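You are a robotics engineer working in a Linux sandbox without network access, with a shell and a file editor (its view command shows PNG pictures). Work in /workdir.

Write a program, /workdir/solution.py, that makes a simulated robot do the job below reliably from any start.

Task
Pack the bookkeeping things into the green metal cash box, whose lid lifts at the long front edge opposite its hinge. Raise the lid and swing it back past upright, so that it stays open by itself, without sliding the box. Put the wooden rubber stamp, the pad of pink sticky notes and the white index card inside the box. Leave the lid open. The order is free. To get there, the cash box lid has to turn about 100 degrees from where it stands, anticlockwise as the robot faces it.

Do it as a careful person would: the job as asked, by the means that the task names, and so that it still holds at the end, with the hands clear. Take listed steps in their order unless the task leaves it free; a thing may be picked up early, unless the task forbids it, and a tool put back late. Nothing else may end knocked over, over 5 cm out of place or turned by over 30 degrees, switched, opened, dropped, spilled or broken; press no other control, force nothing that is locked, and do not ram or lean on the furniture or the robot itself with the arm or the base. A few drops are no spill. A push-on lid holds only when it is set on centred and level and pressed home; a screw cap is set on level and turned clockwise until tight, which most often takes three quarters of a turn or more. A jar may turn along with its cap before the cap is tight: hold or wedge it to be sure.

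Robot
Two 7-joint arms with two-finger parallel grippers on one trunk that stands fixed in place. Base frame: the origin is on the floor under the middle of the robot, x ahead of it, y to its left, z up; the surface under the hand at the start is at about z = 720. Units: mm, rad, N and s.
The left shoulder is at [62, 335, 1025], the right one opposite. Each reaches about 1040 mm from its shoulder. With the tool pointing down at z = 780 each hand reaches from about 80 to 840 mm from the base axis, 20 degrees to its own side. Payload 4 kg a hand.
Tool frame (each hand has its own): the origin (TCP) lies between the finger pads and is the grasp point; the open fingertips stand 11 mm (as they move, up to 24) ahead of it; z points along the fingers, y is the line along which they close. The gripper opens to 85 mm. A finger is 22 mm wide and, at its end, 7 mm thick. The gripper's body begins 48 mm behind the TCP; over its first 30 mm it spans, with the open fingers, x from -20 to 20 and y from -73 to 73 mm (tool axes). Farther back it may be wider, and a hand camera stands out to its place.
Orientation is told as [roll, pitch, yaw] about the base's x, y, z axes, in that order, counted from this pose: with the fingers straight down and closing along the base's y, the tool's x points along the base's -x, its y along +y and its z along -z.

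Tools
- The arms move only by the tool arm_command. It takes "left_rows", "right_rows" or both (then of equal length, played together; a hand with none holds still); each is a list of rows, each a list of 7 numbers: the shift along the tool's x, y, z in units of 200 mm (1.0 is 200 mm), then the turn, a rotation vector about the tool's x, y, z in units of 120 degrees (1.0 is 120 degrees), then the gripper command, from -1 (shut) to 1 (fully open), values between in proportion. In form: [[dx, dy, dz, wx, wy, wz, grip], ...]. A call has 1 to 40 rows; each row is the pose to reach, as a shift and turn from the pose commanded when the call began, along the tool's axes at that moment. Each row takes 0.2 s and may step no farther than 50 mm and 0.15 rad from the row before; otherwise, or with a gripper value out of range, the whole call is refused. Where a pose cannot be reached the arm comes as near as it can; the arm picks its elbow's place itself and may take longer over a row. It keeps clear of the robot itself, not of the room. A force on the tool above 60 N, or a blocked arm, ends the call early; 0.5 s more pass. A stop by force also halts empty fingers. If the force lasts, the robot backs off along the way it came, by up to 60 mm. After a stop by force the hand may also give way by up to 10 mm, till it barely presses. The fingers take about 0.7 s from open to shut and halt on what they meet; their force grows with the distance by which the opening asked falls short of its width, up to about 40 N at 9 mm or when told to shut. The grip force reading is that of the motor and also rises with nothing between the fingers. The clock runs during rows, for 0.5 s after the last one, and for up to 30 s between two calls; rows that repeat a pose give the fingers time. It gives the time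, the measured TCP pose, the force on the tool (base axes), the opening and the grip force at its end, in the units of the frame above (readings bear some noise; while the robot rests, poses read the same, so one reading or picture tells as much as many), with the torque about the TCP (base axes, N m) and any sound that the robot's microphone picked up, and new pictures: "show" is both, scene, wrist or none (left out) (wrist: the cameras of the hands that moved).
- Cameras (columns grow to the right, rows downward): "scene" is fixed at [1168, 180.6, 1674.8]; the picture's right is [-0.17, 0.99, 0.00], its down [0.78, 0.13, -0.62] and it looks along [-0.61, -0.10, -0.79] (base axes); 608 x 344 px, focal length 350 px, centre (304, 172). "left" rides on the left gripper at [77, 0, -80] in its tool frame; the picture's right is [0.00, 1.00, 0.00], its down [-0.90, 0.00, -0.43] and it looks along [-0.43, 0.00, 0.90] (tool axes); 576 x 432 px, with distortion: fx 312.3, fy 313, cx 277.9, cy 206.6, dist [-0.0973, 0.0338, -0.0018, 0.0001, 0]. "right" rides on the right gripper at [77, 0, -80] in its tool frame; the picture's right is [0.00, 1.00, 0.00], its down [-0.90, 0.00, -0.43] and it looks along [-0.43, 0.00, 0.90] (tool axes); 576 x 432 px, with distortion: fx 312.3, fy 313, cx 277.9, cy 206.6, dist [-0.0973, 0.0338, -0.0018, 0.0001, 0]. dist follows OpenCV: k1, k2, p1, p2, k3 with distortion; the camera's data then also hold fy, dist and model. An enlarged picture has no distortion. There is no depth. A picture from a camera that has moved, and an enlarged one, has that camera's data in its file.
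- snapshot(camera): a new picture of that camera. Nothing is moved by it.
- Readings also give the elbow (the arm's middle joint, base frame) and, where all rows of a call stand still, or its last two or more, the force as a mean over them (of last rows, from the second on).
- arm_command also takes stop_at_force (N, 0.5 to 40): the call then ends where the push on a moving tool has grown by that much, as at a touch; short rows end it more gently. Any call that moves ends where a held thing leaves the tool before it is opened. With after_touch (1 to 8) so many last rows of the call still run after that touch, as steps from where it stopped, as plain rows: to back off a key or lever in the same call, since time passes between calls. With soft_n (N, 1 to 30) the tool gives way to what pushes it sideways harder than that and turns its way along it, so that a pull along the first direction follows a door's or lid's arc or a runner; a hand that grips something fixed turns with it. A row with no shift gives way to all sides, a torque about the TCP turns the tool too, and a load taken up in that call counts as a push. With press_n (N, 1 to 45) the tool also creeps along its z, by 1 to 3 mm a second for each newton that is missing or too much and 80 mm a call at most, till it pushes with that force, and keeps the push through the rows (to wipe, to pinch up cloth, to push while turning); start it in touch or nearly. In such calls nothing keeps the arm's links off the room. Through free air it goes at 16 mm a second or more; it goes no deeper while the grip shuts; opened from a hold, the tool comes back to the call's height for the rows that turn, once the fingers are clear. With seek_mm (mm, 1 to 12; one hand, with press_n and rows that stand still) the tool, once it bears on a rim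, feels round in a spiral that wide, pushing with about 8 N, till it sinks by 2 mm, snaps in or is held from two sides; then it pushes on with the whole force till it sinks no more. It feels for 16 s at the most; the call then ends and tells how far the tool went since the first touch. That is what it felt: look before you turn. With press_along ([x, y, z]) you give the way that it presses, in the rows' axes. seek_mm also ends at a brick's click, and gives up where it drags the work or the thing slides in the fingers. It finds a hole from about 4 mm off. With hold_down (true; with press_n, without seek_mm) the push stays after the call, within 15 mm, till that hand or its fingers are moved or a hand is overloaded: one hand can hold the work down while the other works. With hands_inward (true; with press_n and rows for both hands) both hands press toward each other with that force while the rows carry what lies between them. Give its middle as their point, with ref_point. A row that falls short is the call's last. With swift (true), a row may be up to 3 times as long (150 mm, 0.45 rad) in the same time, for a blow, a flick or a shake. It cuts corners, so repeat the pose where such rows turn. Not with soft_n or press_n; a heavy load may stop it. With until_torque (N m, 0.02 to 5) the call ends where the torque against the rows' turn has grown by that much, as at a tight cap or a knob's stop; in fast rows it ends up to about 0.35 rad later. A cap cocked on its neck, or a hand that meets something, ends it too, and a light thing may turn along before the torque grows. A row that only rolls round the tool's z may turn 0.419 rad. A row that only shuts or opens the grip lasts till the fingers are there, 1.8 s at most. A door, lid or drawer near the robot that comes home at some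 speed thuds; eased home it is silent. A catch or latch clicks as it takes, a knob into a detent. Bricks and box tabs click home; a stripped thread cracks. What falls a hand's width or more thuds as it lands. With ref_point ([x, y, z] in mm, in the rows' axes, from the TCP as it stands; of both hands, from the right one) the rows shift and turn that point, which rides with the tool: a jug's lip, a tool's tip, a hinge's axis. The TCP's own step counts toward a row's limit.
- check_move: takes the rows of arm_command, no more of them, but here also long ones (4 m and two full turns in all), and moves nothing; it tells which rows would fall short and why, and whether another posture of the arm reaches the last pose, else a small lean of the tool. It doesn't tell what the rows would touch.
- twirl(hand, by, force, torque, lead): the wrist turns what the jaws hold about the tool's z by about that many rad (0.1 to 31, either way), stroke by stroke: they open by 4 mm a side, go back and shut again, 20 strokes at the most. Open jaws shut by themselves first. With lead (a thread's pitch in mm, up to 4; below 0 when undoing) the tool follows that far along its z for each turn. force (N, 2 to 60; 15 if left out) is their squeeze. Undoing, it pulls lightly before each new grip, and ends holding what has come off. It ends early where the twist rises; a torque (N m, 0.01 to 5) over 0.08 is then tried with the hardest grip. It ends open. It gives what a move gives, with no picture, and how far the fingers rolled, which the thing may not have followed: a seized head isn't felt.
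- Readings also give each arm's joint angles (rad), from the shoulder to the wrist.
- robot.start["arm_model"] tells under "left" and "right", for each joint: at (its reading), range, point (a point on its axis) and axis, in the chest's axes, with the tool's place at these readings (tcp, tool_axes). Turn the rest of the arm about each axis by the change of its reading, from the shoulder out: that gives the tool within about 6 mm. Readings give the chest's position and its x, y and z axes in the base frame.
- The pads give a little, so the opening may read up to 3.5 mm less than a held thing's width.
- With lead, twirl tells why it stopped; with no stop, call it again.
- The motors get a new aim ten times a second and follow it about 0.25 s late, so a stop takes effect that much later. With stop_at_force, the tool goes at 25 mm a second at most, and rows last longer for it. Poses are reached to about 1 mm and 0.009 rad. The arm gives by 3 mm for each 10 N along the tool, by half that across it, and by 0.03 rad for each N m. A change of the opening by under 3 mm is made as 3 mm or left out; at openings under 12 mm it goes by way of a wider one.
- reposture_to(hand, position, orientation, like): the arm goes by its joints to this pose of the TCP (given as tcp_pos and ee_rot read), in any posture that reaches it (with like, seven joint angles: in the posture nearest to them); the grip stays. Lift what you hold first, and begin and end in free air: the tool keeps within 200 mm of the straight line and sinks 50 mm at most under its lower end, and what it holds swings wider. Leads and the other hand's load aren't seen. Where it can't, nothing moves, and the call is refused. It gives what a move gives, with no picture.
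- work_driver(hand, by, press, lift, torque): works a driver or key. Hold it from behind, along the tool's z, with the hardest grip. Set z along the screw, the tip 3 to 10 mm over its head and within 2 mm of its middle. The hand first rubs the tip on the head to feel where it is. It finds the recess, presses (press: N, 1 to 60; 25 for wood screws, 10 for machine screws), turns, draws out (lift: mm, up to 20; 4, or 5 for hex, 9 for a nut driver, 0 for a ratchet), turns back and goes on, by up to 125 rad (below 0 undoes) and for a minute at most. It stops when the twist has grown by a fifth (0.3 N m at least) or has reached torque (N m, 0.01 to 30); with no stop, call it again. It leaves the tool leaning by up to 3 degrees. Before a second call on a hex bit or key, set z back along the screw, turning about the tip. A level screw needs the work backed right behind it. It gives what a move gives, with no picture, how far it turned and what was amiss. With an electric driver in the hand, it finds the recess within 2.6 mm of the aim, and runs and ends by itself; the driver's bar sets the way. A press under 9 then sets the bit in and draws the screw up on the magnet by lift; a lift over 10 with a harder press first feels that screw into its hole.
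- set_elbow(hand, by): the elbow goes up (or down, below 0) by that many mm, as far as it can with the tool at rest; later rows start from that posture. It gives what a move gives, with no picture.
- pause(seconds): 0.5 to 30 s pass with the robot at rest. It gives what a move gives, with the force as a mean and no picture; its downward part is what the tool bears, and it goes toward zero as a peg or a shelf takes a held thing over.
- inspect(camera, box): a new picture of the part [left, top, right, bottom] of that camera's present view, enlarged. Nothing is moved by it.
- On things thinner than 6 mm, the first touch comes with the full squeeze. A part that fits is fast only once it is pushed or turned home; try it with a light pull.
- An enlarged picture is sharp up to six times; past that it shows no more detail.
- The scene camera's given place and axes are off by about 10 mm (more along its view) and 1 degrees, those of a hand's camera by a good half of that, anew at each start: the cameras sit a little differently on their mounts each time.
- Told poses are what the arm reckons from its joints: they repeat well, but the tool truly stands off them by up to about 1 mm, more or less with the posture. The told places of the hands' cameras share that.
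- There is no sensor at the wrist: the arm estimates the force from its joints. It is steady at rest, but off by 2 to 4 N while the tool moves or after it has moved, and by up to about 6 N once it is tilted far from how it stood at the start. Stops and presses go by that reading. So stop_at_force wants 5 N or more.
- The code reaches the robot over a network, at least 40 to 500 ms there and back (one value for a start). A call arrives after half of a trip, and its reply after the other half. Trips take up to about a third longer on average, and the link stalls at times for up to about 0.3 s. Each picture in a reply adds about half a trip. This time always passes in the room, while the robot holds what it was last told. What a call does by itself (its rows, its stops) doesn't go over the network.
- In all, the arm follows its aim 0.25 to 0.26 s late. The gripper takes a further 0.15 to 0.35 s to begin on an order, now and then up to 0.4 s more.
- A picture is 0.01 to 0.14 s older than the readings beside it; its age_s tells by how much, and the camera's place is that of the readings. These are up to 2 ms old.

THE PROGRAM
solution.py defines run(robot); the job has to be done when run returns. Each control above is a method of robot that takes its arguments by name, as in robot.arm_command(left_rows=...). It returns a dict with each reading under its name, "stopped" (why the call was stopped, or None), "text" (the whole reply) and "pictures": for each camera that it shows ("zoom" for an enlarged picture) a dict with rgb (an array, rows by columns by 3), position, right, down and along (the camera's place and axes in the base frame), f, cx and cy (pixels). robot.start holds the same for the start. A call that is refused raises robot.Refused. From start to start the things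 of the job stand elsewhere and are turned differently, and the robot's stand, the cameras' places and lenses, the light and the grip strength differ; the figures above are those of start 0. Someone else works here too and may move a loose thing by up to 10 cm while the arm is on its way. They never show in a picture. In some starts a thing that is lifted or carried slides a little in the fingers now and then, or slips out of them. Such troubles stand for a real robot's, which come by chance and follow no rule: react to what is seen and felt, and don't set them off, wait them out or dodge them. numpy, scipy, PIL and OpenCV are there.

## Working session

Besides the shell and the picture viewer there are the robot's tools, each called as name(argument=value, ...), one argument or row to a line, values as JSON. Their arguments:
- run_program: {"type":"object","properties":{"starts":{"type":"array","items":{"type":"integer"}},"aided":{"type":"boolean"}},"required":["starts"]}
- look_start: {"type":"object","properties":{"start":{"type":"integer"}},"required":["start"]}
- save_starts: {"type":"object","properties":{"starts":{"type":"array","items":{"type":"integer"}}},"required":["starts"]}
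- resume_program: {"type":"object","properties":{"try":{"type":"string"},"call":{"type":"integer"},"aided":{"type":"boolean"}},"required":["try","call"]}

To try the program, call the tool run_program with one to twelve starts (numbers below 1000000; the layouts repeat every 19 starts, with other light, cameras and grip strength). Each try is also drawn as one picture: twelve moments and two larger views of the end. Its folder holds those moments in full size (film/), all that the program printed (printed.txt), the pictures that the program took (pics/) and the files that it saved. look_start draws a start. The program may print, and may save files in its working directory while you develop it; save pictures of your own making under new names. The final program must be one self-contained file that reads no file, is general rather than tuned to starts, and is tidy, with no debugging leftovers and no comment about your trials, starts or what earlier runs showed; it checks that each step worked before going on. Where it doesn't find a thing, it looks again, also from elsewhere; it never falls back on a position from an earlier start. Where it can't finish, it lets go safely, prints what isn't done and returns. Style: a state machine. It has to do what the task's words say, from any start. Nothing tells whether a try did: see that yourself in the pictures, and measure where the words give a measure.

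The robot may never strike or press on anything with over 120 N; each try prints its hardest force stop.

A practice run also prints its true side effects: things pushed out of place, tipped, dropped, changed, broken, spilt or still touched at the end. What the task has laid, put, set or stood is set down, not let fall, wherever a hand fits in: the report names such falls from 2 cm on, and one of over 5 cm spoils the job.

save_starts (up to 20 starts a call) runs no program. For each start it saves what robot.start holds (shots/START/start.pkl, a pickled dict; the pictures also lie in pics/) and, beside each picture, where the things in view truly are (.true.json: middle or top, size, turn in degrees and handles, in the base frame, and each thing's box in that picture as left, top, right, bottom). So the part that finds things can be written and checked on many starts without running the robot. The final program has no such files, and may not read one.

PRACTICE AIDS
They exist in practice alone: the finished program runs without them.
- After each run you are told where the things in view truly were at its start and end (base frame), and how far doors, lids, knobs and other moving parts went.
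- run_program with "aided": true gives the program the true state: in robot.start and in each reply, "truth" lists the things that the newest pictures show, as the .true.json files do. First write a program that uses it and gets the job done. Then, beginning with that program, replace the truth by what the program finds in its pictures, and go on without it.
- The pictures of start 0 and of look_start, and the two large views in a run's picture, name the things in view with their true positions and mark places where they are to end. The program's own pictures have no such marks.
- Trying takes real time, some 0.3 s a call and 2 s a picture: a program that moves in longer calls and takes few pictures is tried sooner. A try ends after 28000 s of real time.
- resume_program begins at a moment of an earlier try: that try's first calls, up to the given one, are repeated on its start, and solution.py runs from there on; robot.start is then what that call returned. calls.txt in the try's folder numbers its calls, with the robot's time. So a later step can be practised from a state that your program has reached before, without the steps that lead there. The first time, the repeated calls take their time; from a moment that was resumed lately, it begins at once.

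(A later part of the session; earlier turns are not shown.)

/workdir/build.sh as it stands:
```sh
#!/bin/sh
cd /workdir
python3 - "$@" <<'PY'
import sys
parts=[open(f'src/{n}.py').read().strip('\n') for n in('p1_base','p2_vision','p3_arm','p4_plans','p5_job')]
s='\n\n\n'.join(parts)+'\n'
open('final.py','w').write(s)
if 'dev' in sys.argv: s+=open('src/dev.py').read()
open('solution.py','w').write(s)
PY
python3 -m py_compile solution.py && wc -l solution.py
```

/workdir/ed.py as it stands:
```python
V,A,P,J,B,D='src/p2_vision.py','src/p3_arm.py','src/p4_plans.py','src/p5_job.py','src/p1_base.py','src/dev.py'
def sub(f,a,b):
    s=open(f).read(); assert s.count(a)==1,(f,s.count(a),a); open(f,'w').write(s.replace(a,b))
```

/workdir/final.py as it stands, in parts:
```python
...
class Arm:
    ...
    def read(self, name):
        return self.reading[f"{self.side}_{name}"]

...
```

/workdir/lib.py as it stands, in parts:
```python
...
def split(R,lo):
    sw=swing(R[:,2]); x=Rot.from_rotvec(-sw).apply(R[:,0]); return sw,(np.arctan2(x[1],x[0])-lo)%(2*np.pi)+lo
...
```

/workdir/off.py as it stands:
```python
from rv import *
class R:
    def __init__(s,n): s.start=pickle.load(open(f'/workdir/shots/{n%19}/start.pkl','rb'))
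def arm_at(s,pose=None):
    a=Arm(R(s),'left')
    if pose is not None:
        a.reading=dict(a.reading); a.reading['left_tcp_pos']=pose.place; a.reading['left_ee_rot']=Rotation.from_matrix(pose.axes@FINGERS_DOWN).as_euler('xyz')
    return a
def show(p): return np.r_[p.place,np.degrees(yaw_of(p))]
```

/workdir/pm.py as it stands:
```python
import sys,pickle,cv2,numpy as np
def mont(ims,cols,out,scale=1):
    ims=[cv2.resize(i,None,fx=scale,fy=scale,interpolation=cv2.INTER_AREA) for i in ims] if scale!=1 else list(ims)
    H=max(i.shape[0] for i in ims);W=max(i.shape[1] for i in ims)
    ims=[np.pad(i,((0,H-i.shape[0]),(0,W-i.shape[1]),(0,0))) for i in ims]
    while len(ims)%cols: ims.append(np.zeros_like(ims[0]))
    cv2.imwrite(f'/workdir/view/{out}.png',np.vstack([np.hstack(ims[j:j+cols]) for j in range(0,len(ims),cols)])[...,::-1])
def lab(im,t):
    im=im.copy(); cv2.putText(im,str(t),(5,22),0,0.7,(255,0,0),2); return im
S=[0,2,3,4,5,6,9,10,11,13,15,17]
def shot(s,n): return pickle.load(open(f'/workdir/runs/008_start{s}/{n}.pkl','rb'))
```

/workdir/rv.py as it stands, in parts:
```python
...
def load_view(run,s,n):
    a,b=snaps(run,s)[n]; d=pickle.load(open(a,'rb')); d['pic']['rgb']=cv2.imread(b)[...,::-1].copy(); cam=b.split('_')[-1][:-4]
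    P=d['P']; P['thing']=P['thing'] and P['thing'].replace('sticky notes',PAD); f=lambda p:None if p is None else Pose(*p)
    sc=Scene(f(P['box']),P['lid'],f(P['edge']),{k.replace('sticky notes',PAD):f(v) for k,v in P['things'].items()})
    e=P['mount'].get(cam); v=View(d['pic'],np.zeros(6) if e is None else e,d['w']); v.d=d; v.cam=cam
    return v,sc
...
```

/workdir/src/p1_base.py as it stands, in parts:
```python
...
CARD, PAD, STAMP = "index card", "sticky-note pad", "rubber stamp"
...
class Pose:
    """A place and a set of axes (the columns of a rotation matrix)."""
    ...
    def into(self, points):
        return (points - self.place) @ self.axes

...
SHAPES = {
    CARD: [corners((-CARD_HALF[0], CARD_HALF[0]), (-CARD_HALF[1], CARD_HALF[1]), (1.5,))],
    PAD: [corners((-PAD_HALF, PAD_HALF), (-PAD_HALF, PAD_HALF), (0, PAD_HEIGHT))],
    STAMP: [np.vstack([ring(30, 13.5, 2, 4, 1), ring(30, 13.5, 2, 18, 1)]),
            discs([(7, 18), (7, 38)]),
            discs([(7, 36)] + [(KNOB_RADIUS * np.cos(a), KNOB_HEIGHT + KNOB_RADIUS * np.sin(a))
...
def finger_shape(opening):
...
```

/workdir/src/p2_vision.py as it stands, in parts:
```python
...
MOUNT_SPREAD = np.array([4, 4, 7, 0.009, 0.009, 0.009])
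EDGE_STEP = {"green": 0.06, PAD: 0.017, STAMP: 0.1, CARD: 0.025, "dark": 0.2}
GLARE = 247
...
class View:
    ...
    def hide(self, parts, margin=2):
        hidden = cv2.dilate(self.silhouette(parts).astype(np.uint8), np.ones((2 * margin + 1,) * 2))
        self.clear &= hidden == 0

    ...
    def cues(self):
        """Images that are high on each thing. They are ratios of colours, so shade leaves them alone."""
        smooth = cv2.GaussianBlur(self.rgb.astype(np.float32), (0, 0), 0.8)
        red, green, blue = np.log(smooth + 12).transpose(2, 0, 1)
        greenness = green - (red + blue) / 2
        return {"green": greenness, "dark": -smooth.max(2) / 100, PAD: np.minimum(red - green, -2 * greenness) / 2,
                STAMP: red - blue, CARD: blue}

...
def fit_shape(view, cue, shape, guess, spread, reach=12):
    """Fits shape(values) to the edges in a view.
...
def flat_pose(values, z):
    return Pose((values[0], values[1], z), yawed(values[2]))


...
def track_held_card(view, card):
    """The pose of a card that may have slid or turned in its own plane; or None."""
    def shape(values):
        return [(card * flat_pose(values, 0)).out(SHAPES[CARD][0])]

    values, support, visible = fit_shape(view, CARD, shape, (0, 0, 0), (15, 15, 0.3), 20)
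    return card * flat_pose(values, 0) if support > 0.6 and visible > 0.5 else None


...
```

View /workdir/view/a.png

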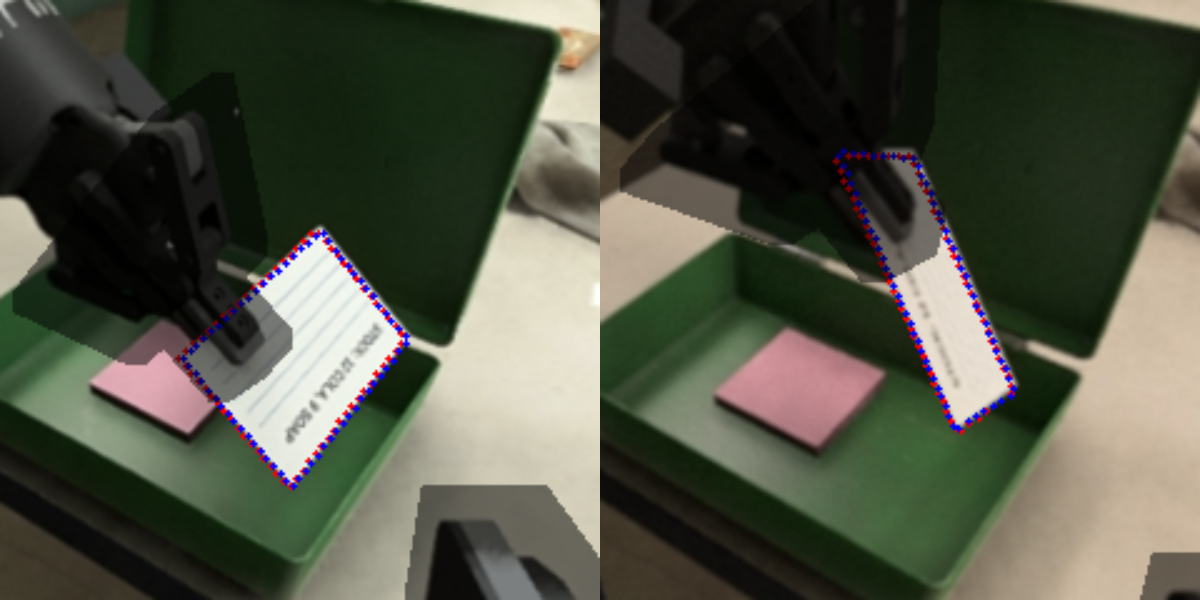

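```bash
cd /workdir && python3 - <<'EOF'
from ed import *
sub(V,'CARD: 0.025, "dark": 0.2}','CARD: 0.025, "dark": 0.2, "pale": 0.1}')
sub(V,'''        """Images that are high on each thing. They are ratios of colours, so shade leaves them alone."""''','''        """Images that are high on each thing. Most are ratios of colours, so that shade leaves them alone."""''')
sub(V,'''        return {"green": greenness, "dark": -smooth.max(2) / 100, PAD: np.minimum(red - green, -2 * greenness) / 2,
                STAMP: red - blue, CARD: blue}''','''        return {"green": greenness, "dark": -smooth.max(2) / 100, "pale": smooth.min(2) / 100,
                PAD: np.minimum(red - green, -2 * greenness) / 2, STAMP: red - blue, CARD: blue}''')
sub(V,'fit_shape(view, CARD, shape, (0, 0, 0), (15, 15, 0.3), 20)','fit_shape(view, "pale", shape, (0, 0, 0), (15, 15, 0.3), 20)')
EOF
cat > t29.py <<'EOF'
from off import *
import re
for d in sorted(glob.glob('/workdir/runs/03[1-9]_start*')+glob.glob('/workdir/runs/02[0-29]_start*')):
    run,s=re.match(r'.*/(\d+)_start(\d+)',d).groups()
    L=open(d+'/log.txt').read().split('\n')
    for i,l in enumerate(L):
        if 'track_held_card' in l and re.match(r'  #(\d+)',L[i-1]):
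            n=int(re.match(r'  #(\d+)',L[i-1])[1]); v,sc=load_view(run,s,n)
            left=Pose(*v.d['P']['left']); card0=left*Pose(*v.d['P']['grip'])
            v.hide([left.out(part) for part in finger_shape(0)], 4)
            tr=re.search(r"'index card', \[(.*?)\]",L[i-1]); tr=np.array([float(x) for x in tr[1].split(',')]) if tr else np.full(3,np.nan)
            out=[]
            for cue,off in ((CARD,(0,0,0)),('pale',(0,0,0)),('pale',(8,-8,0.15)),('pale',(-10,6,-0.25))):
                card=card0*flat_pose(off,0)
                shape=lambda values:[(card * flat_pose(values, 0)).out(SHAPES[CARD][0])]
                vals,sup,vis=fit_shape(v, cue, shape, (0, 0, 0), (15, 15, 0.3), 20)
                out.append(f'{np.linalg.norm(card0.into((card*flat_pose(vals,0)).place)[:2]-card0.into(tr)[:2]):.1f} {sup:.2f} {vis:.2f} |')
            print(s,f'{np.linalg.norm(card0.into(tr)[:2]):.1f} |',*out)
EOF
python3 t29.py
```

```text
19 2.5 | 8.5 0.97 0.57 | 7.7 1.00 0.55 | 7.8 1.00 0.55 | 7.7 1.00 0.55 |
20 1.1 | 3.6 0.94 0.70 | 2.5 1.00 0.70 | 2.5 1.00 0.70 | 2.6 1.00 0.70 |
21 1.9 | 3.0 0.82 0.72 | 3.3 1.00 0.72 | 3.3 1.00 0.72 | 3.3 1.00 0.72 |
22 4.1 | 2.4 0.88 0.74 | 3.1 1.00 0.74 | 3.1 1.00 0.74 | 3.0 1.00 0.74 |
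23 3.3 | 1.6 0.98 0.77 | 2.0 1.00 0.76 | 2.0 1.00 0.76 | 2.0 1.00 0.76 |
24 1.0 | 0.9 1.00 0.59 | 0.7 1.00 0.58 | 0.7 1.00 0.58 | 0.7 1.00 0.58 |
25 1.3 | 3.7 0.70 0.78 | 2.3 1.00 0.78 | 2.3 1.00 0.78 | 2.2 1.00 0.78 |
26 5.0 | 4.3 0.90 0.74 | 3.6 1.00 0.72 | 3.7 1.00 0.72 | 3.5 1.00 0.71 |
27 2.7 | 2.1 0.65 0.77 | 3.1 0.98 0.77 | 3.1 0.98 0.77 | 3.0 0.98 0.77 |
28 5.3 | 1.6 0.83 0.77 | 1.2 1.00 0.75 | 1.2 1.00 0.75 | 1.2 1.00 0.77 |
29 0.4 | 4.4 0.74 0.84 | 3.7 1.00 0.83 | 3.8 1.00 0.83 | 3.7 1.00 0.83 |
30 1.5 | 3.0 1.00 0.77 | 2.9 1.00 0.77 | 2.9 1.00 0.77 | 2.9 1.00 0.77 |
31 1.3 | 4.8 0.98 0.67 | 3.8 1.00 0.65 | 3.9 1.00 0.65 | 3.8 1.00 0.65 |
32 2.1 | 2.8 1.00 0.84 | 3.2 1.00 0.84 | 3.2 1.00 0.84 | 3.2 1.00 0.84 |
33 0.8 | 1.1 0.60 0.71 | 2.6 1.00 0.70 | 2.7 1.00 0.70 | 2.5 1.00 0.70 |
34 1.7 | 0.8 0.92 0.75 | 1.1 1.00 0.73 | 1.1 1.00 0.73 | 1.1 1.00 0.73 |
35 1.7 | 4.1 0.93 0.61 | 4.0 1.00 0.60 | 4.1 1.00 0.60 | 4.1 1.00 0.60 |
36 0.7 | 1.1 0.81 0.68 | 1.5 1.00 0.69 | 1.5 1.00 0.69 | 1.5 1.00 0.69 |
37 1.1 | 3.2 0.85 0.75 | 3.3 0.98 0.73 | 3.3 0.98 0.73 | 3.3 0.98 0.73 |
38 0.7 | 1.5 1.00 0.55 | 2.1 1.00 0.55 | 2.1 1.00 0.55 | 2.1 1.00 0.55 |
43 2.8 | 2.8 0.93 0.66 | 2.2 1.00 0.63 | 2.3 1.00 0.63 | 2.3 1.00 0.63 |
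44 3.1 | 3.0 0.79 0.80 | 1.8 1.00 0.79 | 1.8 1.00 0.79 | 1.8 1.00 0.79 |
45 1.3 | 3.4 0.74 0.77 | 3.6 1.00 0.77 | 3.6 1.00 0.77 | 3.5 1.00 0.77 |
46 1.3 | 1.6 1.00 0.76 | 2.2 1.00 0.76 | 2.2 1.00 0.76 | 2.2 1.00 0.76 |
47 0.2 | 2.2 1.00 0.76 | 2.2 1.00 0.76 | 2.2 1.00 0.76 | 2.2 1.00 0.76 |
48 2.1 | 1.7 0.98 0.83 | 1.0 1.00 0.83 | 1.0 1.00 0.83 | 1.0 1.00 0.83 |
49 1.7 | 3.2 0.58 0.76 | 4.0 0.98 0.76 | 4.1 0.98 0.76 | 3.8 0.98 0.76 |
50 1.0 | 2.2 0.60 0.60 | 3.2 1.00 0.57 | 3.3 1.00 0.57 | 3.2 1.00 0.57 |
51 1.5 | 2.6 0.88 0.83 | 2.5 1.00 0.83 | 2.5 1.00 0.83 | 2.5 1.00 0.83 |
52 1.3 | 3.3 0.98 0.79 | 3.6 0.98 0.79 | 3.6 0.98 0.79 | 3.6 0.98 0.79 |
53 2.6 | 2.1 0.68 0.74 | 2.7 0.96 0.74 | 2.8 0.96 0.74 | 2.7 0.96 0.74 |
54 0.6 | 7.4 0.90 0.63 | 7.5 1.00 0.63 | 7.5 1.00 0.63 | 7.4 1.00 0.63 |
55 0.2 | 2.1 0.98 0.82 | 1.6 1.00 0.82 | 1.6 1.00 0.82 | 1.6 1.00 0.82 |
56 2.0 | 3.5 0.96 0.72 | 2.8 0.98 0.71 | 2.8 0.98 0.71 | 2.9 0.98 0.71 |
57 0.7 | 5.2 0.98 0.69 | 4.0 1.00 0.69 | 4.1 1.00 0.69 | 4.0 1.00 0.69 |
```

```bash
cd /workdir && ./build.sh dev
```

```text
1739 solution.py
```

run_program(
  starts=[58,59,60,61,62,63,64,65,66,67,68,69],
  aided=true,
)

```text
start 58: the program ran to its end; ended at 280 s after 163 calls; force stops 0; side effects: none; picture: runs/032_start58/film.png
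truly, at the start (base frame, mm): cash box lid middle [483.0, -224.0, 796.0], turned to -0.0 degrees (shut 0.0, open 105.0); rubber stamp middle [594.0, -33.0, 759.0], turned -6.0 degrees; sticky notes middle [491.0, 153.0, 725.0], turned 39.0 degrees; index card middle [636.0, 152.0, 721.0], turned -52.0 degrees; cash box middle [484.0, -223.0, 746.0], turned -45.0 degrees
truly, at the end (base frame, mm): cash box lid middle [577.0, -130.0, 854.0], turned to 105.0 degrees (shut 0.0, open 105.0); rubber stamp middle [404.0, -202.0, 763.0], turned -45.0 degrees; cash box top [485.0, -222.0, 724.0], turned -45.0 degrees; sticky notes middle [485.0, -194.0, 729.0], turned -135.0 degrees; index card middle [512.0, -253.0, 732.0], turned -45.0 degrees; cash box middle [485.0, -222.0, 746.0], turned -45.0 degrees
truly, parts that move: cash box lid turns from 0 (shut) to 105 (open) degrees: -0 at the start, -0 to 105 on the way, 105 at the end
grasp: the sticky-note pad is not where it was
The lid is open and all three things are in the box.

start 59: the program ran to its end; ended at 298 s after 174 calls; force stops 0; side effects: none; picture: runs/032_start59/film.png
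truly, at the start (base frame, mm): cash box lid middle [518.0, -260.0, 796.0], turned to -0.0 degrees (shut 0.0, open 105.0); rubber stamp middle [572.0, -101.0, 759.0], turned -137.0 degrees; sticky notes middle [572.0, 150.0, 725.0], turned -73.0 degrees; index card middle [712.0, 271.0, 721.0], turned -43.0 degrees; cash box middle [520.0, -258.0, 746.0], turned -45.0 degrees
truly, at the end (base frame, mm): cash box lid middle [612.0, -166.0, 854.0], turned to 105.0 degrees (shut 0.0, open 105.0); rubber stamp middle [436.0, -243.0, 763.0], turned 135.0 degrees; cash box top [520.0, -258.0, 724.0], turned -45.0 degrees; sticky notes middle [507.0, -230.0, 729.0], turned 135.0 degrees; index card middle [547.0, -284.0, 732.0], turned -45.0 degrees; cash box middle [520.0, -258.0, 746.0], turned -45.0 degrees
truly, parts that move: cash box lid turns from 0 (shut) to 105 (open) degrees: -0 at the start, -0 to 105 on the way, 105 at the end
The lid is open and all three things are in the box.

start 60: the program ran to its end; ended at 312 s after 168 calls; force stops 0; side effects: none; picture: runs/032_start60/film.png
truly, at the start (base frame, mm): cash box lid middle [518.0, -189.0, 796.0], turned to -0.0 degrees (shut 0.0, open 105.0); rubber stamp middle [648.0, 11.0, 759.0], turned -39.0 degrees; sticky notes middle [421.0, 64.0, 725.0], turned 20.0 degrees; index card middle [751.0, 205.0, 721.0], turned 115.0 degrees; cash box middle [520.0, -187.0, 746.0], turned -45.0 degrees
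truly, at the end (base frame, mm): cash box lid middle [612.0, -96.0, 854.0], turned to 105.0 degrees (shut 0.0, open 105.0); rubber stamp middle [443.0, -166.0, 763.0], turned -47.0 degrees; cash box top [520.0, -187.0, 724.0], turned -45.0 degrees; sticky notes middle [520.0, -160.0, 729.0], turned -45.0 degrees; index card middle [548.0, -212.0, 733.0], turned 135.0 degrees; cash box middle [520.0, -187.0, 746.0], turned -45.0 degrees
truly, parts that move: cash box lid turns from 0 (shut) to 105 (open) degrees: -0 at the start, -0 to 105 on the way, 105 at the end
grasp: the sticky-note pad is not where it was
The lid is open and all three things are in the box.

start 61: the program ran to its end; ended at 440 s after 278 calls; force stops 0; side effects: none; picture: runs/032_start61/film.png
truly, at the start (base frame, mm): cash box lid middle [553.0, -154.0, 796.0], turned to -0.0 degrees (shut 0.0, open 105.0); rubber stamp middle [712.0, 234.0, 759.0], turned -169.0 degrees; sticky notes middle [549.0, 141.0, 725.0], turned 33.0 degrees; index card middle [841.0, 306.0, 721.0], turned -110.0 degrees; cash box middle [555.0, -152.0, 746.0], turned -45.0 degrees
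truly, at the end (base frame, mm): cash box lid middle [647.0, -60.0, 854.0], turned to 105.0 degrees (shut 0.0, open 105.0); rubber stamp middle [485.0, -137.0, 763.0], turned 136.0 degrees; cash box top [555.0, -152.0, 724.0], turned -45.0 degrees; sticky notes middle [602.0, 160.0, 725.0], turned 30.0 degrees; index card middle [588.0, -191.0, 725.0], turned -119.0 degrees; cash box middle [555.0, -152.0, 746.0], turned -45.0 degrees
truly, parts that move: cash box lid turns from 0 (shut) to 105 (open) degrees: -0 at the start, -0 to 105 on the way, 105 at the end
grasp: the sticky-note pad is not where it was
grasp: the sticky-note pad is not where it was
grasp: the sticky-note pad is not where it was
grasp: the sticky-note pad is not where it was
grasp: the sticky-note pad is not where it was
grasp: the sticky-note pad is not where it was
grasp: the sticky-note pad is not where it was
grasp: the sticky-note pad is not where it was
lay_card: stopped in row 29 (left hand): the held thing left the tool; the commanded pose is now the measured one
Not done: the sticky-note pad was not seen in the box

start 62: the program ran to its end; ended at 307 s after 194 calls; force stops 0; side effects: none; picture: runs/032_start62/film.png
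truly, at the start (base frame, mm): cash box lid middle [518.0, -189.0, 796.0], turned to -0.0 degrees (shut 0.0, open 105.0); rubber stamp middle [567.0, 228.0, 759.0], turned -156.0 degrees; sticky notes middle [546.0, 7.0, 725.0], turned -95.0 degrees; index card middle [747.0, 331.0, 721.0], turned 102.0 degrees; cash box middle [520.0, -187.0, 746.0], turned -45.0 degrees
truly, at the end (base frame, mm): cash box lid middle [612.0, -95.0, 854.0], turned to 105.0 degrees (shut 0.0, open 105.0); rubber stamp middle [437.0, -171.0, 763.0], turned 135.0 degrees; cash box top [520.0, -187.0, 724.0], turned -45.0 degrees; sticky notes middle [520.0, -159.0, 729.0], turned -135.0 degrees; index card middle [543.0, -217.0, 733.0], turned 128.0 degrees; cash box middle [520.0, -187.0, 746.0], turned -45.0 degrees
truly, parts that move: cash box lid turns from 0 (shut) to 105 (open) degrees: -0 at the start, -0 to 105 on the way, 105 at the end
grasp: the sticky-note pad is not where it was
The lid is open and all three things are in the box.

start 63: the program ran to its end; ended at 275 s after 160 calls; force stops 0; side effects: none; picture: runs/032_start63/film.png
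truly, at the start (base frame, mm): cash box lid middle [553.0, -224.0, 796.0], turned to -0.0 degrees (shut 0.0, open 105.0); rubber stamp middle [713.0, 42.0, 759.0], turned -161.0 degrees; sticky notes middle [590.0, 184.0, 725.0], turned -171.0 degrees; index card middle [738.0, 298.0, 721.0], turned 64.0 degrees; cash box middle [555.0, -223.0, 746.0], turned -45.0 degrees
truly, at the end (base frame, mm): cash box lid middle [647.0, -131.0, 854.0], turned to 105.0 degrees (shut 0.0, open 105.0); rubber stamp middle [469.0, -180.0, 763.0], turned -135.0 degrees; cash box top [555.0, -223.0, 724.0], turned -45.0 degrees; sticky notes middle [533.0, -201.0, 729.0], turned 45.0 degrees; index card middle [603.0, -268.0, 725.0], turned 42.0 degrees; cash box middle [555.0, -223.0, 746.0], turned -45.0 degrees
truly, parts that move: cash box lid turns from 0 (shut) to 105 (open) degrees: -0 at the start, -0 to 105 on the way, 105 at the end
The lid is open and all three things are in the box.

start 64: the program ran to its end; ended at 261 s after 152 calls; force stops 0; side effects: none; picture: runs/032_start64/film.png
truly, at the start (base frame, mm): cash box lid middle [483.0, -224.0, 796.0], turned to -0.0 degrees (shut 0.0, open 105.0); rubber stamp middle [705.0, 115.0, 759.0], turned 29.0 degrees; sticky notes middle [468.0, 82.0, 725.0], turned -114.0 degrees; index card middle [610.0, 253.0, 721.0], turned -110.0 degrees
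truly, at the end (base frame, mm): cash box lid middle [576.0, -131.0, 854.0], turned to 105.0 degrees (shut 0.0, open 105.0); rubber stamp middle [407.0, -173.0, 763.0], turned 46.0 degrees; cash box top [484.0, -223.0, 724.0], turned -45.0 degrees; sticky notes middle [457.0, -223.0, 729.0], turned 45.0 degrees; index card middle [501.0, -250.0, 734.0], turned -59.0 degrees; cash box middle [484.0, -223.0, 746.0], turned -45.0 degrees
truly, parts that move: cash box lid turns from 0 (shut) to 105 (open) degrees: -0 at the start, -0 to 105 on the way, 105 at the end
grasp: the sticky-note pad is not where it was
The lid is open and all three things are in the box.

start 65: the program ran to its end; ended at 280 s after 155 calls; force stops 0; side effects: none; picture: runs/032_start65/film.png
truly, at the start (base frame, mm): cash box lid middle [518.0, -189.0, 796.0], turned to -0.0 degrees (shut 0.0, open 105.0); rubber stamp middle [658.0, 146.0, 759.0], turned -121.0 degrees; sticky notes middle [561.0, 194.0, 725.0], turned 112.0 degrees; index card middle [763.0, 353.0, 721.0], turned -150.0 degrees
truly, at the end (base frame, mm): cash box lid middle [612.0, -96.0, 854.0], turned to 105.0 degrees (shut 0.0, open 105.0); rubber stamp middle [441.0, -137.0, 763.0], turned -135.0 degrees; cash box top [520.0, -187.0, 724.0], turned -45.0 degrees; sticky notes middle [519.0, -158.0, 729.0], turned -45.0 degrees; index card middle [565.0, -242.0, 725.0], turned -133.0 degrees; cash box middle [520.0, -187.0, 746.0], turned -45.0 degrees
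truly, parts that move: cash box lid turns from 0 (shut) to 105 (open) degrees: -0 at the start, -0 to 105 on the way, 105 at the end
The lid is open and all three things are in the box.

start 66: the program ran to its end; ended at 324 s after 175 calls; force stops 0; side effects: none; picture: runs/032_start66/film.png
truly, at the start (base frame, mm): cash box lid middle [518.0, -189.0, 796.0], turned to -0.0 degrees (shut 0.0, open 105.0); rubber stamp middle [647.0, 62.0, 759.0], turned 34.0 degrees; sticky notes middle [348.0, 1.0, 725.0], turned -117.0 degrees; index card middle [728.0, 334.0, 721.0], turned -111.0 degrees; cash box middle [520.0, -187.0, 746.0], turned -45.0 degrees
truly, at the end (base frame, mm): cash box lid middle [612.0, -95.0, 854.0], turned to 105.0 degrees (shut 0.0, open 105.0); rubber stamp middle [437.0, -172.0, 763.0], turned -45.0 degrees; cash box top [520.0, -187.0, 724.0], turned -45.0 degrees; sticky notes middle [522.0, -157.0, 729.0], turned -135.0 degrees; index card middle [569.0, -234.0, 725.0], turned -137.0 degrees; cash box middle [520.0, -187.0, 746.0], turned -45.0 degrees
truly, parts that move: cash box lid turns from 0 (shut) to 105 (open) degrees: -0 at the start, -0 to 105 on the way, 105 at the end
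set_down: stopped in row 8 (left hand): the held thing left the tool; the commanded pose is now the measured one
The lid is open and all three things are in the box.

start 67: the program ran to its end; ended at 435 s after 249 calls; force stops 0; side effects: none; picture: runs/032_start67/film.png
truly, at the start (base frame, mm): cash box lid middle [518.0, -189.0, 796.0], turned to -0.0 degrees (shut 0.0, open 105.0); rubber stamp middle [630.0, 12.0, 759.0], turned 143.0 degrees; sticky notes middle [637.0, 169.0, 725.0], turned 61.0 degrees; index card middle [704.0, 330.0, 721.0], turned 38.0 degrees; cash box middle [520.0, -187.0, 746.0], turned -45.0 degrees
truly, at the end (base frame, mm): cash box lid middle [612.0, -95.0, 854.0], turned to 105.0 degrees (shut 0.0, open 105.0); rubber stamp middle [435.0, -174.0, 763.0], turned 139.0 degrees; cash box top [520.0, -187.0, 724.0], turned -45.0 degrees; sticky notes middle [521.0, -159.0, 729.0], turned 45.0 degrees; index card middle [566.0, -238.0, 725.0], turned 45.0 degrees; cash box middle [520.0, -187.0, 746.0], turned -45.0 degrees
truly, parts that move: cash box lid turns from 0 (shut) to 105 (open) degrees: -0 at the start, -0 to 105 on the way, 105 at the end
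set_down: stopped in row 7 (left hand): the held thing left the tool; the commanded pose is now the measured one
set_down: stopped in row 31 (left hand): the held thing left the tool; the commanded pose is now the measured one
set_down: stopped in row 5 (left hand): the held thing left the tool; the commanded pose is now the measured one
The lid is open and all three things are in the box.

start 68: the program ran to its end; ended at 573 s after 366 calls; force stops 0; side effects: none; picture: runs/032_start68/film.png
truly, at the start (base frame, mm): cash box lid middle [518.0, -189.0, 796.0], turned to -0.0 degrees (shut 0.0, open 105.0); rubber stamp middle [564.0, -46.0, 759.0], turned 78.0 degrees; sticky notes middle [414.0, 23.0, 725.0], turned 106.0 degrees; index card middle [647.0, 228.0, 721.0], turned -153.0 degrees
truly, at the end (base frame, mm): cash box lid middle [612.0, -95.0, 854.0], turned to 105.0 degrees (shut 0.0, open 105.0); rubber stamp middle [565.0, -45.0, 759.0], turned 78.0 degrees; cash box top [520.0, -187.0, 724.0], turned -45.0 degrees; sticky notes middle [520.0, -159.0, 729.0], turned 45.0 degrees; index card middle [567.0, -238.0, 725.0], turned -132.0 degrees; cash box middle [520.0, -187.0, 746.0], turned -45.0 degrees
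truly, parts that move: cash box lid turns from 0 (shut) to 105 (open) degrees: -0 at the start, -0 to 105 on the way, 105 at the end
locate: the rubber stamp was not found
locate: there is no room to look
locate: the rubber stamp was not found
recover: the right arm fell short
recover: the right arm fell short
recover: the right arm fell short
recover: the right arm fell short
recover: the right arm fell short
recover: the right arm fell short
recover: the right arm fell short
recover: the right arm fell short
recover: the right arm fell short
recover: the right arm fell short
recover: the right arm fell short
recover: the right arm fell short
recover: the right arm fell short
recover: the right arm fell short
recover: the right arm fell short
recover: the right arm fell short
recover: the right arm fell short
recover: the right arm fell short
recover: the right arm fell short
recover: the right arm fell short
recover: the right arm fell short
recover: the right arm fell short
recover: the right arm fell short
recover: the right arm fell short
recover: the right arm fell short
recover: the right arm fell short
recover: the right arm fell short
recover: the right arm fell short
recover: the right arm fell short
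recover: the right arm fell short
recover: the right arm fell short
recover: the right arm fell short
recover: the right arm fell short
recover: the right arm fell short
recover: the right arm fell short
recover: the right arm fell short
recover: the right arm fell short
recover: the right arm fell short
Not done: the lid is not open; the sticky-note pad was not seen in the box; the index card was not seen in the box; the rubber stamp was not seen in the box

start 69: the program ran to its end; ended at 321 s after 215 calls; force stops 0; side effects: cash box was pushed out of place; stamp was dropped, not set down; rubber stamp was let fall 6 cm into its place; picture: runs/032_start69/film.png
truly, at the start (base frame, mm): cash box lid middle [483.0, -224.0, 796.0], turned to -0.0 degrees (shut 0.0, open 105.0); rubber stamp middle [575.0, -5.0, 759.0], turned 18.0 degrees; sticky notes middle [453.0, 34.0, 725.0], turned 91.0 degrees; index card middle [718.0, 226.0, 721.0], turned 97.0 degrees; cash box middle [484.0, -223.0, 746.0], turned -45.0 degrees
truly, at the end (base frame, mm): cash box lid middle [606.0, -159.0, 854.0], turned to 105.0 degrees (shut 0.0, open 105.0); rubber stamp middle [430.0, -137.0, 736.0], turned -35.0 degrees; cash box top [534.0, -267.0, 724.0], turned -34.0 degrees; sticky notes middle [528.0, -236.0, 729.0], turned 146.0 degrees; index card middle [563.0, -297.0, 732.0], turned 151.0 degrees; cash box middle [534.0, -267.0, 746.0], turned -34.0 degrees
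truly, parts that move: cash box lid turns from 0 (shut) to 105 (open) degrees: -0 at the start, -0 to 105 on the way, 105 at the end
set_down: the left arm fell short
set_down: the rubber stamp met something on its way down
set_down: the rubber stamp met something on its way down
set_down: the rubber stamp met something on its way down
put_back: stopped in row 5 (left hand): the held thing left the tool; the commanded pose is now the measured one
grasp: there is no room to take the rubber stamp
grasp: there is no room to take the rubber stamp
grasp: there is no room to take the rubber stamp
grasp: there is no room to take the rubber stamp
grasp: there is no room to take the rubber stamp
grasp: there is no room to take the rubber stamp
grasp: there is no room to take the rubber stamp
Not done: the rubber stamp was not seen in the box
```

```bash
cd /workdir && python3 lg.py 032 61 28 62 s; echo ======; python3 lg.py 032 68 0 40 s | cut -c1-200
```

```text
 #28 snap right  T:lid [647,-60,854],105,None
 track_box (0.97,[556.5,-146.8,720,45.1],105.0)
STATE locate pad 
 #31 snap left 
 see_solid pad [(0.8,[549.5,141.2,720,33.3],1.0)]
STATE grasp pad 
 #34 snap left 
 see_solid pad [(0.76,[549.8,140.8,720,33.1],1.0)]
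 #37 snap left  T:pad [602,160,725],30,0
 see_solid pad [(0.95,[601.4,160.1,720,30.4],1.0)]
TROUBLE grasp the pad is not where it was
STATE recover pad 
 #41 snap right 
 track_box (0.97,[556.5,-147,720,45.4],105.0)
STATE locate pad 
 #44 snap left 
 see_solid pad [(0.69,[601.4,160.4,720,29.7],1.0)]
 #47 snap left 
 see_solid pad [(0.71,[602.4,159.2,720,30.3],1.0)]
STATE grasp pad 
 #51 snap left 
 see_solid pad []
TROUBLE grasp the pad is not where it was
STATE recover pad 
 #55 snap right 
 track_box (0.97,[556.8,-146.4,720,45.2],105.0)
STATE locate pad 
 #58 snap left 
 see_solid pad []
 see_colour_in_box pad None
 #59 snap scene 
 see_solid pad [(0.91,[609.9,159.6,720,31.5],1.0)]
 #62 snap left 
 see_solid pad [(0.97,[601.8,160.3,720,30.3],1.0)]
STATE grasp pad 
======
STATE find_box None 
 #2 snap right  T:lid [518,-189,796],-0,None T:stamp [564,-46,759],78,0 T:pad [414,23,725],106,0 T:card [647,228,721],-153,0
 fit_mount [0.7 -5.4 4.2 0.4 0.2 0.5]
 track_box (0.6,[520.9,-187.5,720,45 ],0.0)
 #4 snap right  T:box [520,-187,746],-45,0
 track_box (0.96,[520.2,-187.3,720,45 ],0.0)
 #7 snap right 
 track_box (0.92,[517.7,-189,720,45 ],0.0)
STATE survey None 
 #10 snap left 
 fit_mount [-4.6 -0.8 7.2 0.2 -0.1 0.2]
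 see_solid pad [(0.64,[416,22.5,720,16.5],1.0)]
 see_solid stamp [(0.6,[564.2,-45.6,720,77.9],1.0)]
 see_table_edge [446.1 155.3 720 135.1]
 #13 snap left 
 see_table_edge [551 262.5 720 134.8]
STATE find_parking stamp 
 #14 snap scene 
 see_card [(0.89,[629.6,230.7,720,26.9],1.0)]
 #17 snap left 
 see_card [(1,[648.2,228.7,720,26.4],1.0)]
 see_table_edge [583.1 293.9 720 135 ]
 #20 snap left 
 #23 snap left 
STATE locate stamp 
 #27 snap left 
 see_solid stamp []
 see_colour_in_box stamp None
 #28 snap scene 
 see_solid stamp [(0.86,[544.1,-53.6,720,70.7],1.0)]
 #31 snap left 
 see_solid stamp []
 see_colour_in_box stamp None
 #34 snap left 
 see_solid stamp []
 see_colour_in_box stamp None
 #38 snap left 
 see_solid stamp [(0.66,[562.6,-43.8,720,78.2],1.0)]
```

```bash
cd /workdir && python3 lg.py 032 69 128 200 q | cut -c1-260 | head -75
```

```text
 #128 arm_ l n=3 [574.5,-5.7,787.9] F [0.4,-1.5,0.9] w 31.2 22.1 q [0.16,0.9,-0.48,1.59,0.21,0.41,0.58]
 #129 arm_ l n=3 [574.6,-5.2,804.2] F [0.8,-1.2,-0.8] w 30.8 0.1 q [0.15,0.87,-0.49,1.58,0.2,0.44,0.58]
STATE set_down stamp 
 carry stamp len 370 z 57.0 57.0 53.0 inside 79.0 twist [-67 -131.] cpu 0.9
 #131 arm_ l n=26 [356.7,-97,803.7] F [-1.4,2.3,7.6] w 30.8 21.7 q [0.23,0.99,-0.87,1.62,0.4,0.74,1.19]
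 #132 arm_ l n=1 [356.6,-96.9,803.6] F [-1.3,0.1,14.9] w 30.8 21.8 q [0.23,0.99,-0.87,1.62,0.41,0.74,1.2]
 #133 snap right  T:stamp [359,-95,759],-45,0
 track_box (0.97,[485.2,-220.6,720,45.6],105.0)
 carry stamp len 194 z 57.0 107.0 72.0 inside 115.0 twist [-131 -131.] cpu 0.7
 #135 arm_ l n=8 [405.6,-195,812.8] F [-4.1,5.3,7.5] w 29.6 22.1 q [0.44,1.13,-0.84,1.15,0.38,1.02,1.22]
 #136 arm_ l n=1 [407.9,-198.6,813.4] F [-3.7,5,1.2] w 29.6 21.4 q [0.44,1.13,-0.84,1.14,0.38,1.02,1.23]
TROUBLE set_down the left arm fell short
STATE recover stamp 
 #137 paus l n=0 [408,-198.8,813.5] F [-3.7,4.7,1.1] w 29.6 22.0 q [0.44,1.13,-0.84,1.14,0.38,1.02,1.23]
 #138 arm_ l n=3 [408,-198,843] F [-2.4,3.7,-0.8] w 29.6 21.4 q [0.44,1.09,-0.85,1.12,0.37,1.07,1.22]
 #139 snap right  T:lid [606,-158,854],105,None T:stamp [405,-192,795],-41,18 T:pad [528,-235,729],146,0 T:card [562,-296,732],150,7 T:box [533,-266,746],-34,0
 track_box (0.74,[491.4,-235.3,720,55.4],105.0)
STATE set_down stamp 
 #140 snap right 
 track_box (0.72,[487.6,-233.1,720,55.9],105.0)
 carry stamp len 25 z 96.0 96.0 72.0 inside 223.0 twist [-131 -131.] cpu 0.0
 #142 arm_ l n=1 [409.6,-199.6,819.8] F [-3.2,3.3,1.2] w 29.6 21.9 q [0.44,1.12,-0.84,1.15,0.38,1.01,1.22]
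 #143 arm_ l n=1 [408.9,-199.3,819] F [-2.4,1.8,1.1] w 29.6 22.3 q [0.44,1.11,-0.84,1.16,0.38,0.99,1.22]
 #144 arm_ l n=4 stop_at [409.4,-199.8,814.5] F [-1.6,1.3,1.4] w 29.6 21.8 q [0.44,1.13,-0.84,1.15,0.38,1,1.23] stopped in row 4 (left hand): the force on the tool changed by as much as was asked; the commanded pose now lies on the rows lin
TROUBLE set_down the stamp met something on its way down
STATE recover stamp 
 #145 paus l n=0 [409.7,-199.6,814.5] F [-2.3,1.6,1.5] w 29.6 21.6 q [0.44,1.13,-0.84,1.14,0.38,1,1.23]
 #146 arm_ l n=3 [408,-197.8,843.1] F [-2.8,3.4,-1.5] w 29.6 21.7 q [0.44,1.09,-0.85,1.12,0.36,1.06,1.22]
 #147 snap right  T:lid [606,-159,854],105,None T:stamp [406,-191,795],-40,17 T:card [563,-297,732],151,7 T:box [533,-267,746],-34,0
 track_box (0.73,[489.7,-234.4,720,55.7],105.0)
STATE set_down stamp 
 #148 snap right  T:pad [528,-236,729],146,0
 track_box (0.7,[484.1,-229.9,720,55.1],105.0)
 carry stamp len 25 z 96.0 96.0 72.0 inside 223.0 twist [-131 -131.] cpu 0.0
 #150 arm_ l n=1 [409.1,-200.1,819.1] F [-1.8,1.3,1.7] w 29.1 22.0 q [0.44,1.12,-0.84,1.15,0.37,1,1.23]
 #151 arm_ l n=1 [409,-200,819.2] F [-0.8,0.7,1.8] w 29.1 22.1 q [0.44,1.11,-0.83,1.15,0.38,1,1.22]
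 #152 arm_ l n=4 stop_at [408.6,-199.8,814.2] F [-1.1,1,1.9] w 29.1 21.6 q [0.44,1.12,-0.83,1.15,0.38,1,1.23] stopped in row 4 (left hand): the force on the tool changed by as much as was asked; the commanded pose now lies on the rows line,
TROUBLE set_down the stamp met something on its way down
STATE recover stamp 
 #153 paus l n=0 [408.7,-199.7,814.3] F [-1,1.6,1.7] w 29.1 22.1 q [0.44,1.12,-0.83,1.15,0.38,1,1.23]
 #154 arm_ l n=3 [407.2,-198,842.8] F [-2.6,2.4,-1.1] w 28.8 21.9 q [0.44,1.09,-0.84,1.12,0.36,1.06,1.22]
 #155 snap right  T:stamp [405,-191,794],-39,16 T:box [534,-267,746],-34,0
 track_box (0.72,[487.2,-232.5,720,55.3],105.0)
STATE set_down stamp 
 #156 snap right 
 track_box (0.73,[489.9,-234.2,720,55.4],105.0)
 carry stamp len 24 z 96.0 96.0 72.0 inside 222.0 twist [-131 -131.] cpu 0.0
 #158 arm_ l n=1 [408.8,-199.8,819.5] F [-2.5,1.1,0.9] w 28.8 22.2 q [0.44,1.12,-0.83,1.14,0.37,1.02,1.23]
 #159 arm_ l n=4 stop_at [408.8,-200.2,814.1] F [-0.7,0.6,0.8] w 28.8 21.8 q [0.44,1.12,-0.83,1.15,0.37,1,1.23] stopped in row 4 (left hand): the force on the tool changed by as much as was asked; the commanded pose now lies on the rows lin
TROUBLE set_down the stamp met something on its way down
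STATE recover stamp 
 #160 paus l n=0 [408.9,-200.1,814.1] F [-1.2,0.8,1] w 28.8 21.4 q [0.44,1.12,-0.83,1.15,0.37,1,1.23]
STATE put_back stamp 
 carry stamp len 483 z 67.0 108.0 108.0 inside 99.0 twist [-131 -68.] cpu 0.6
 #162 arm_ l n=19 [390.1,-146.9,854.2] F [0.7,-0.5,0.3] w 0.0 17.4 q [0.34,0.93,-0.82,1.43,0.33,0.86,1.08] stopped in row 5 (left hand): the held thing left the tool
TROUBLE put_back stopped in row 5 (left hand): the held thing left the tool
STATE recover stamp 
 #163 paus l n=0 [390.2,-146.8,854.2] F [0.9,-0.3,0.5] w 0.0 17.5 q [0.34,0.93,-0.82,1.43,0.33,0.86,1.08]
 #164 snap right  T:stamp [430,-137,736],-35,89
 track_box (0.68,[479,-227.9,720,56 ],105.0)
STATE check stamp 
 #166 arm_ l n=13 [359.8,-104.5,879] F [0.7,-1.5,0.2] w 84.8 0.1 q [0.86,0.49,-0.14,1.94,0.21,0.3,-0.18]
 #167 snap left 
 see_solid stamp [(0.79,[409.4,-173,734.5,145.9],0.0)]
STATE review stamp 
 #169 arm_ l n=4 [420.6,-137.9,957.3] F [0.3,-0.9,-0.5] w 84.8 0.1 q [0.78,0.49,-0.19,1.61,0.16,0.63,-0.11]
 #170 snap left 
 see_colour_in_box pad [527.9 -228.3 720 45.1]
 see_colour_in_box card [550.2 -286.9 720 45.1]
 see_colour_in_box stamp [430.2 -144 720 45.1]
 #172 arm_ l n=14 [500.1,266.1,1004.2] F [0.8,-0.6,1.5] w 85.2 0.1 q [-0.09,0.38,-0.33,1.54,0.12,1.24,1.32]
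 #173 arm_ l n=1 [502,264.2,1005.8] F [0.4,-0.3,1.4] w 85.2 0.1 q [-0.07,0.39,-0.32,1.53,0.14,1.25,1.3]
 #174 snap right 
 track_box (0.97,[534.4,-265.1,720,56.3],105.0)
 #175 arm_ r n=23 [484.5,-222.3,1020.6] F [-0.4,0.2,1.5] w 84.8 0.0 q [-0.51,0.9,-1.66,1.51,0.9,1.68,2.68]
```

```bash
cd /workdir && python3 rv.py 3 032:61:31,51,58 032:68:10,27,38
```

```text
(no output)
```

View /workdir/view/a.png

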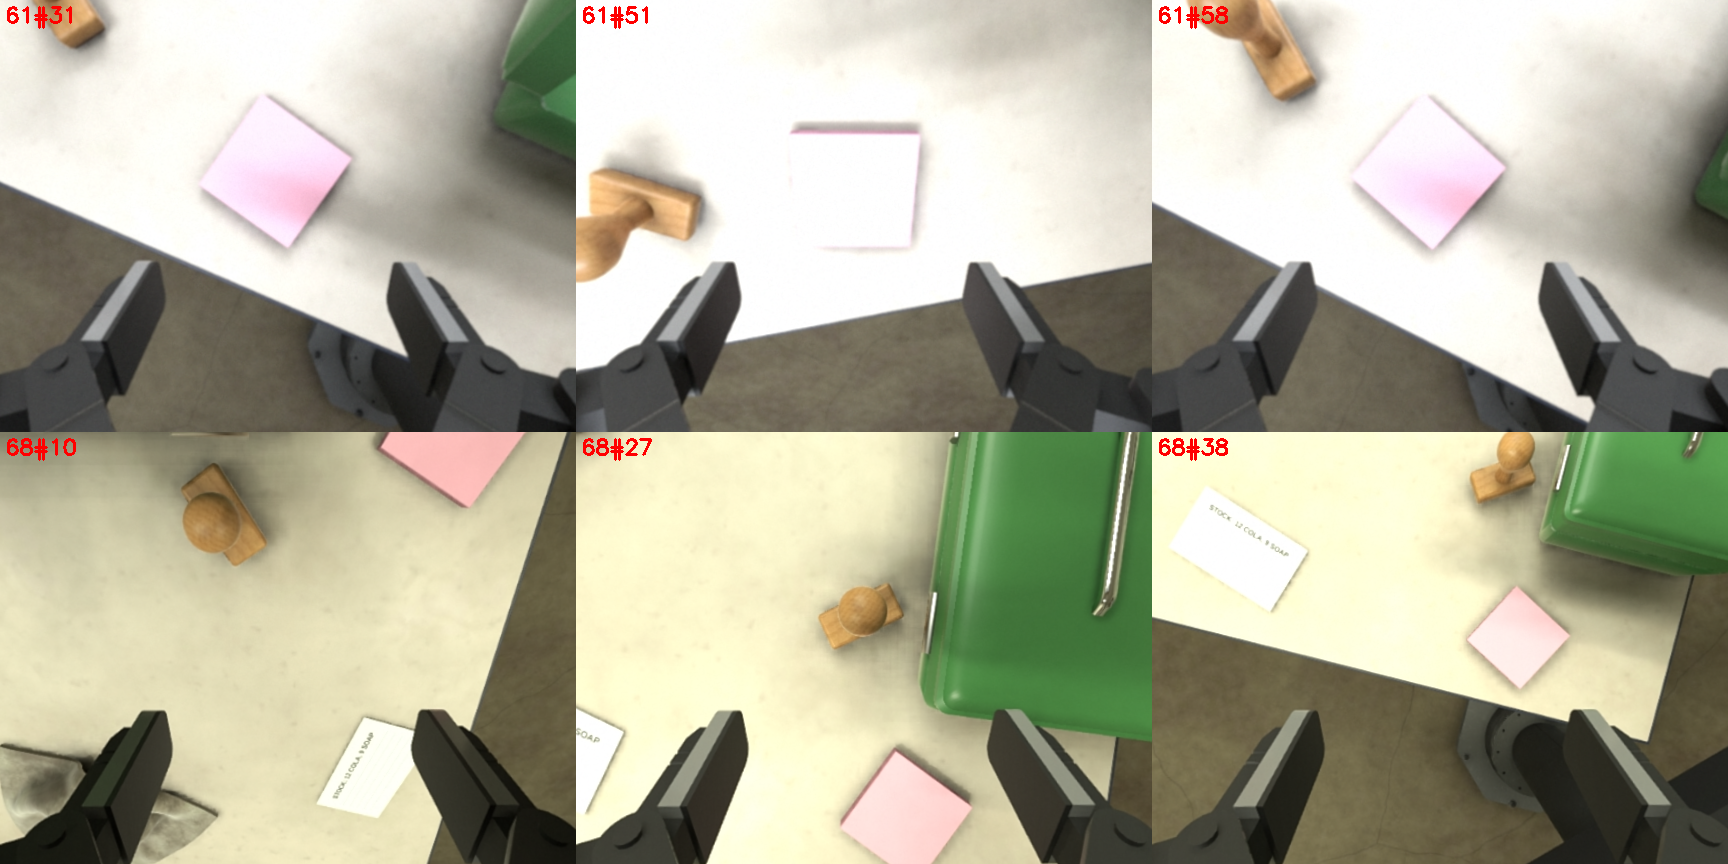

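save_starts(
  starts=[1000,1001,1002,1003,1004,1005,1006,1007,1008,1009,1010,1011,1012,1013,1014,1015,1016,1017,1018,1019],
)

```text
shots/1000: start.pkl, pics/000_scene.true.json, pics/000_right.true.json, pics/000_left.true.json
shots/1001: start.pkl, pics/000_scene.true.json, pics/000_right.true.json, pics/000_left.true.json
shots/1002: start.pkl, pics/000_scene.true.json, pics/000_right.true.json, pics/000_left.true.json
shots/1003: start.pkl, pics/000_scene.true.json, pics/000_right.true.json, pics/000_left.true.json
shots/1004: start.pkl, pics/000_scene.true.json, pics/000_right.true.json, pics/000_left.true.json
shots/1005: start.pkl, pics/000_scene.true.json, pics/000_right.true.json, pics/000_left.true.json
shots/1006: start.pkl, pics/000_scene.true.json, pics/000_right.true.json, pics/000_left.true.json
shots/1007: start.pkl, pics/000_scene.true.json, pics/000_right.true.json, pics/000_left.true.json
shots/1008: start.pkl, pics/000_scene.true.json, pics/000_right.true.json, pics/000_left.true.json
shots/1009: start.pkl, pics/000_scene.true.json, pics/000_right.true.json, pics/000_left.true.json
shots/1010: start.pkl, pics/000_scene.true.json, pics/000_right.true.json, pics/000_left.true.json
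shots/1011: start.pkl, pics/000_scene.true.json, pics/000_right.true.json, pics/000_left.true.json
shots/1012: start.pkl, pics/000_scene.true.json, pics/000_right.true.json, pics/000_left.true.json
shots/1013: start.pkl, pics/000_scene.true.json, pics/000_right.true.json, pics/000_left.true.json
shots/1014: start.pkl, pics/000_scene.true.json, pics/000_right.true.json, pics/000_left.true.json
shots/1015: start.pkl, pics/000_scene.true.json, pics/000_right.true.json, pics/000_left.true.json
shots/1016: start.pkl, pics/000_scene.true.json, pics/000_right.true.json, pics/000_left.true.json
shots/1017: start.pkl, pics/000_scene.true.json, pics/000_right.true.json, pics/000_left.true.json
shots/1018: start.pkl, pics/000_scene.true.json, pics/000_right.true.json, pics/000_left.true.json
shots/1019: start.pkl, pics/000_scene.true.json, pics/000_right.true.json, pics/000_left.true.json
```

save_starts(
  starts=[1020,1021,1022,1023,1024,1025,1026,1027,1028,1029,1030,1031,1032,1033,1034,1035,1036,1037,1038,1039],
)

```text
shots/1020: start.pkl, pics/000_scene.true.json, pics/000_right.true.json, pics/000_left.true.json
shots/1021: start.pkl, pics/000_scene.true.json, pics/000_right.true.json, pics/000_left.true.json
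shots/1022: start.pkl, pics/000_scene.true.json, pics/000_right.true.json, pics/000_left.true.json
shots/1023: start.pkl, pics/000_scene.true.json, pics/000_right.true.json, pics/000_left.true.json
shots/1024: start.pkl, pics/000_scene.true.json, pics/000_right.true.json, pics/000_left.true.json
shots/1025: start.pkl, pics/000_scene.true.json, pics/000_right.true.json, pics/000_left.true.json
shots/1026: start.pkl, pics/000_scene.true.json, pics/000_right.true.json, pics/000_left.true.json
shots/1027: start.pkl, pics/000_scene.true.json, pics/000_right.true.json, pics/000_left.true.json
shots/1028: start.pkl, pics/000_scene.true.json, pics/000_right.true.json, pics/000_left.true.json
shots/1029: start.pkl, pics/000_scene.true.json, pics/000_right.true.json, pics/000_left.true.json
shots/1030: start.pkl, pics/000_scene.true.json, pics/000_right.true.json, pics/000_left.true.json
shots/1031: start.pkl, pics/000_scene.true.json, pics/000_right.true.json, pics/000_left.true.json
shots/1032: start.pkl, pics/000_scene.true.json, pics/000_right.true.json, pics/000_left.true.json
shots/1033: start.pkl, pics/000_scene.true.json, pics/000_right.true.json, pics/000_left.true.json
shots/1034: start.pkl, pics/000_scene.true.json, pics/000_right.true.json, pics/000_left.true.json
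shots/1035: start.pkl, pics/000_scene.true.json, pics/000_right.true.json, pics/000_left.true.json
shots/1036: start.pkl, pics/000_scene.true.json, pics/000_right.true.json, pics/000_left.true.json
shots/1037: start.pkl, pics/000_scene.true.json, pics/000_right.true.json, pics/000_left.true.json
shots/1038: start.pkl, pics/000_scene.true.json, pics/000_right.true.json, pics/000_left.true.json
shots/1039: start.pkl, pics/000_scene.true.json, pics/000_right.true.json, pics/000_left.true.json
```

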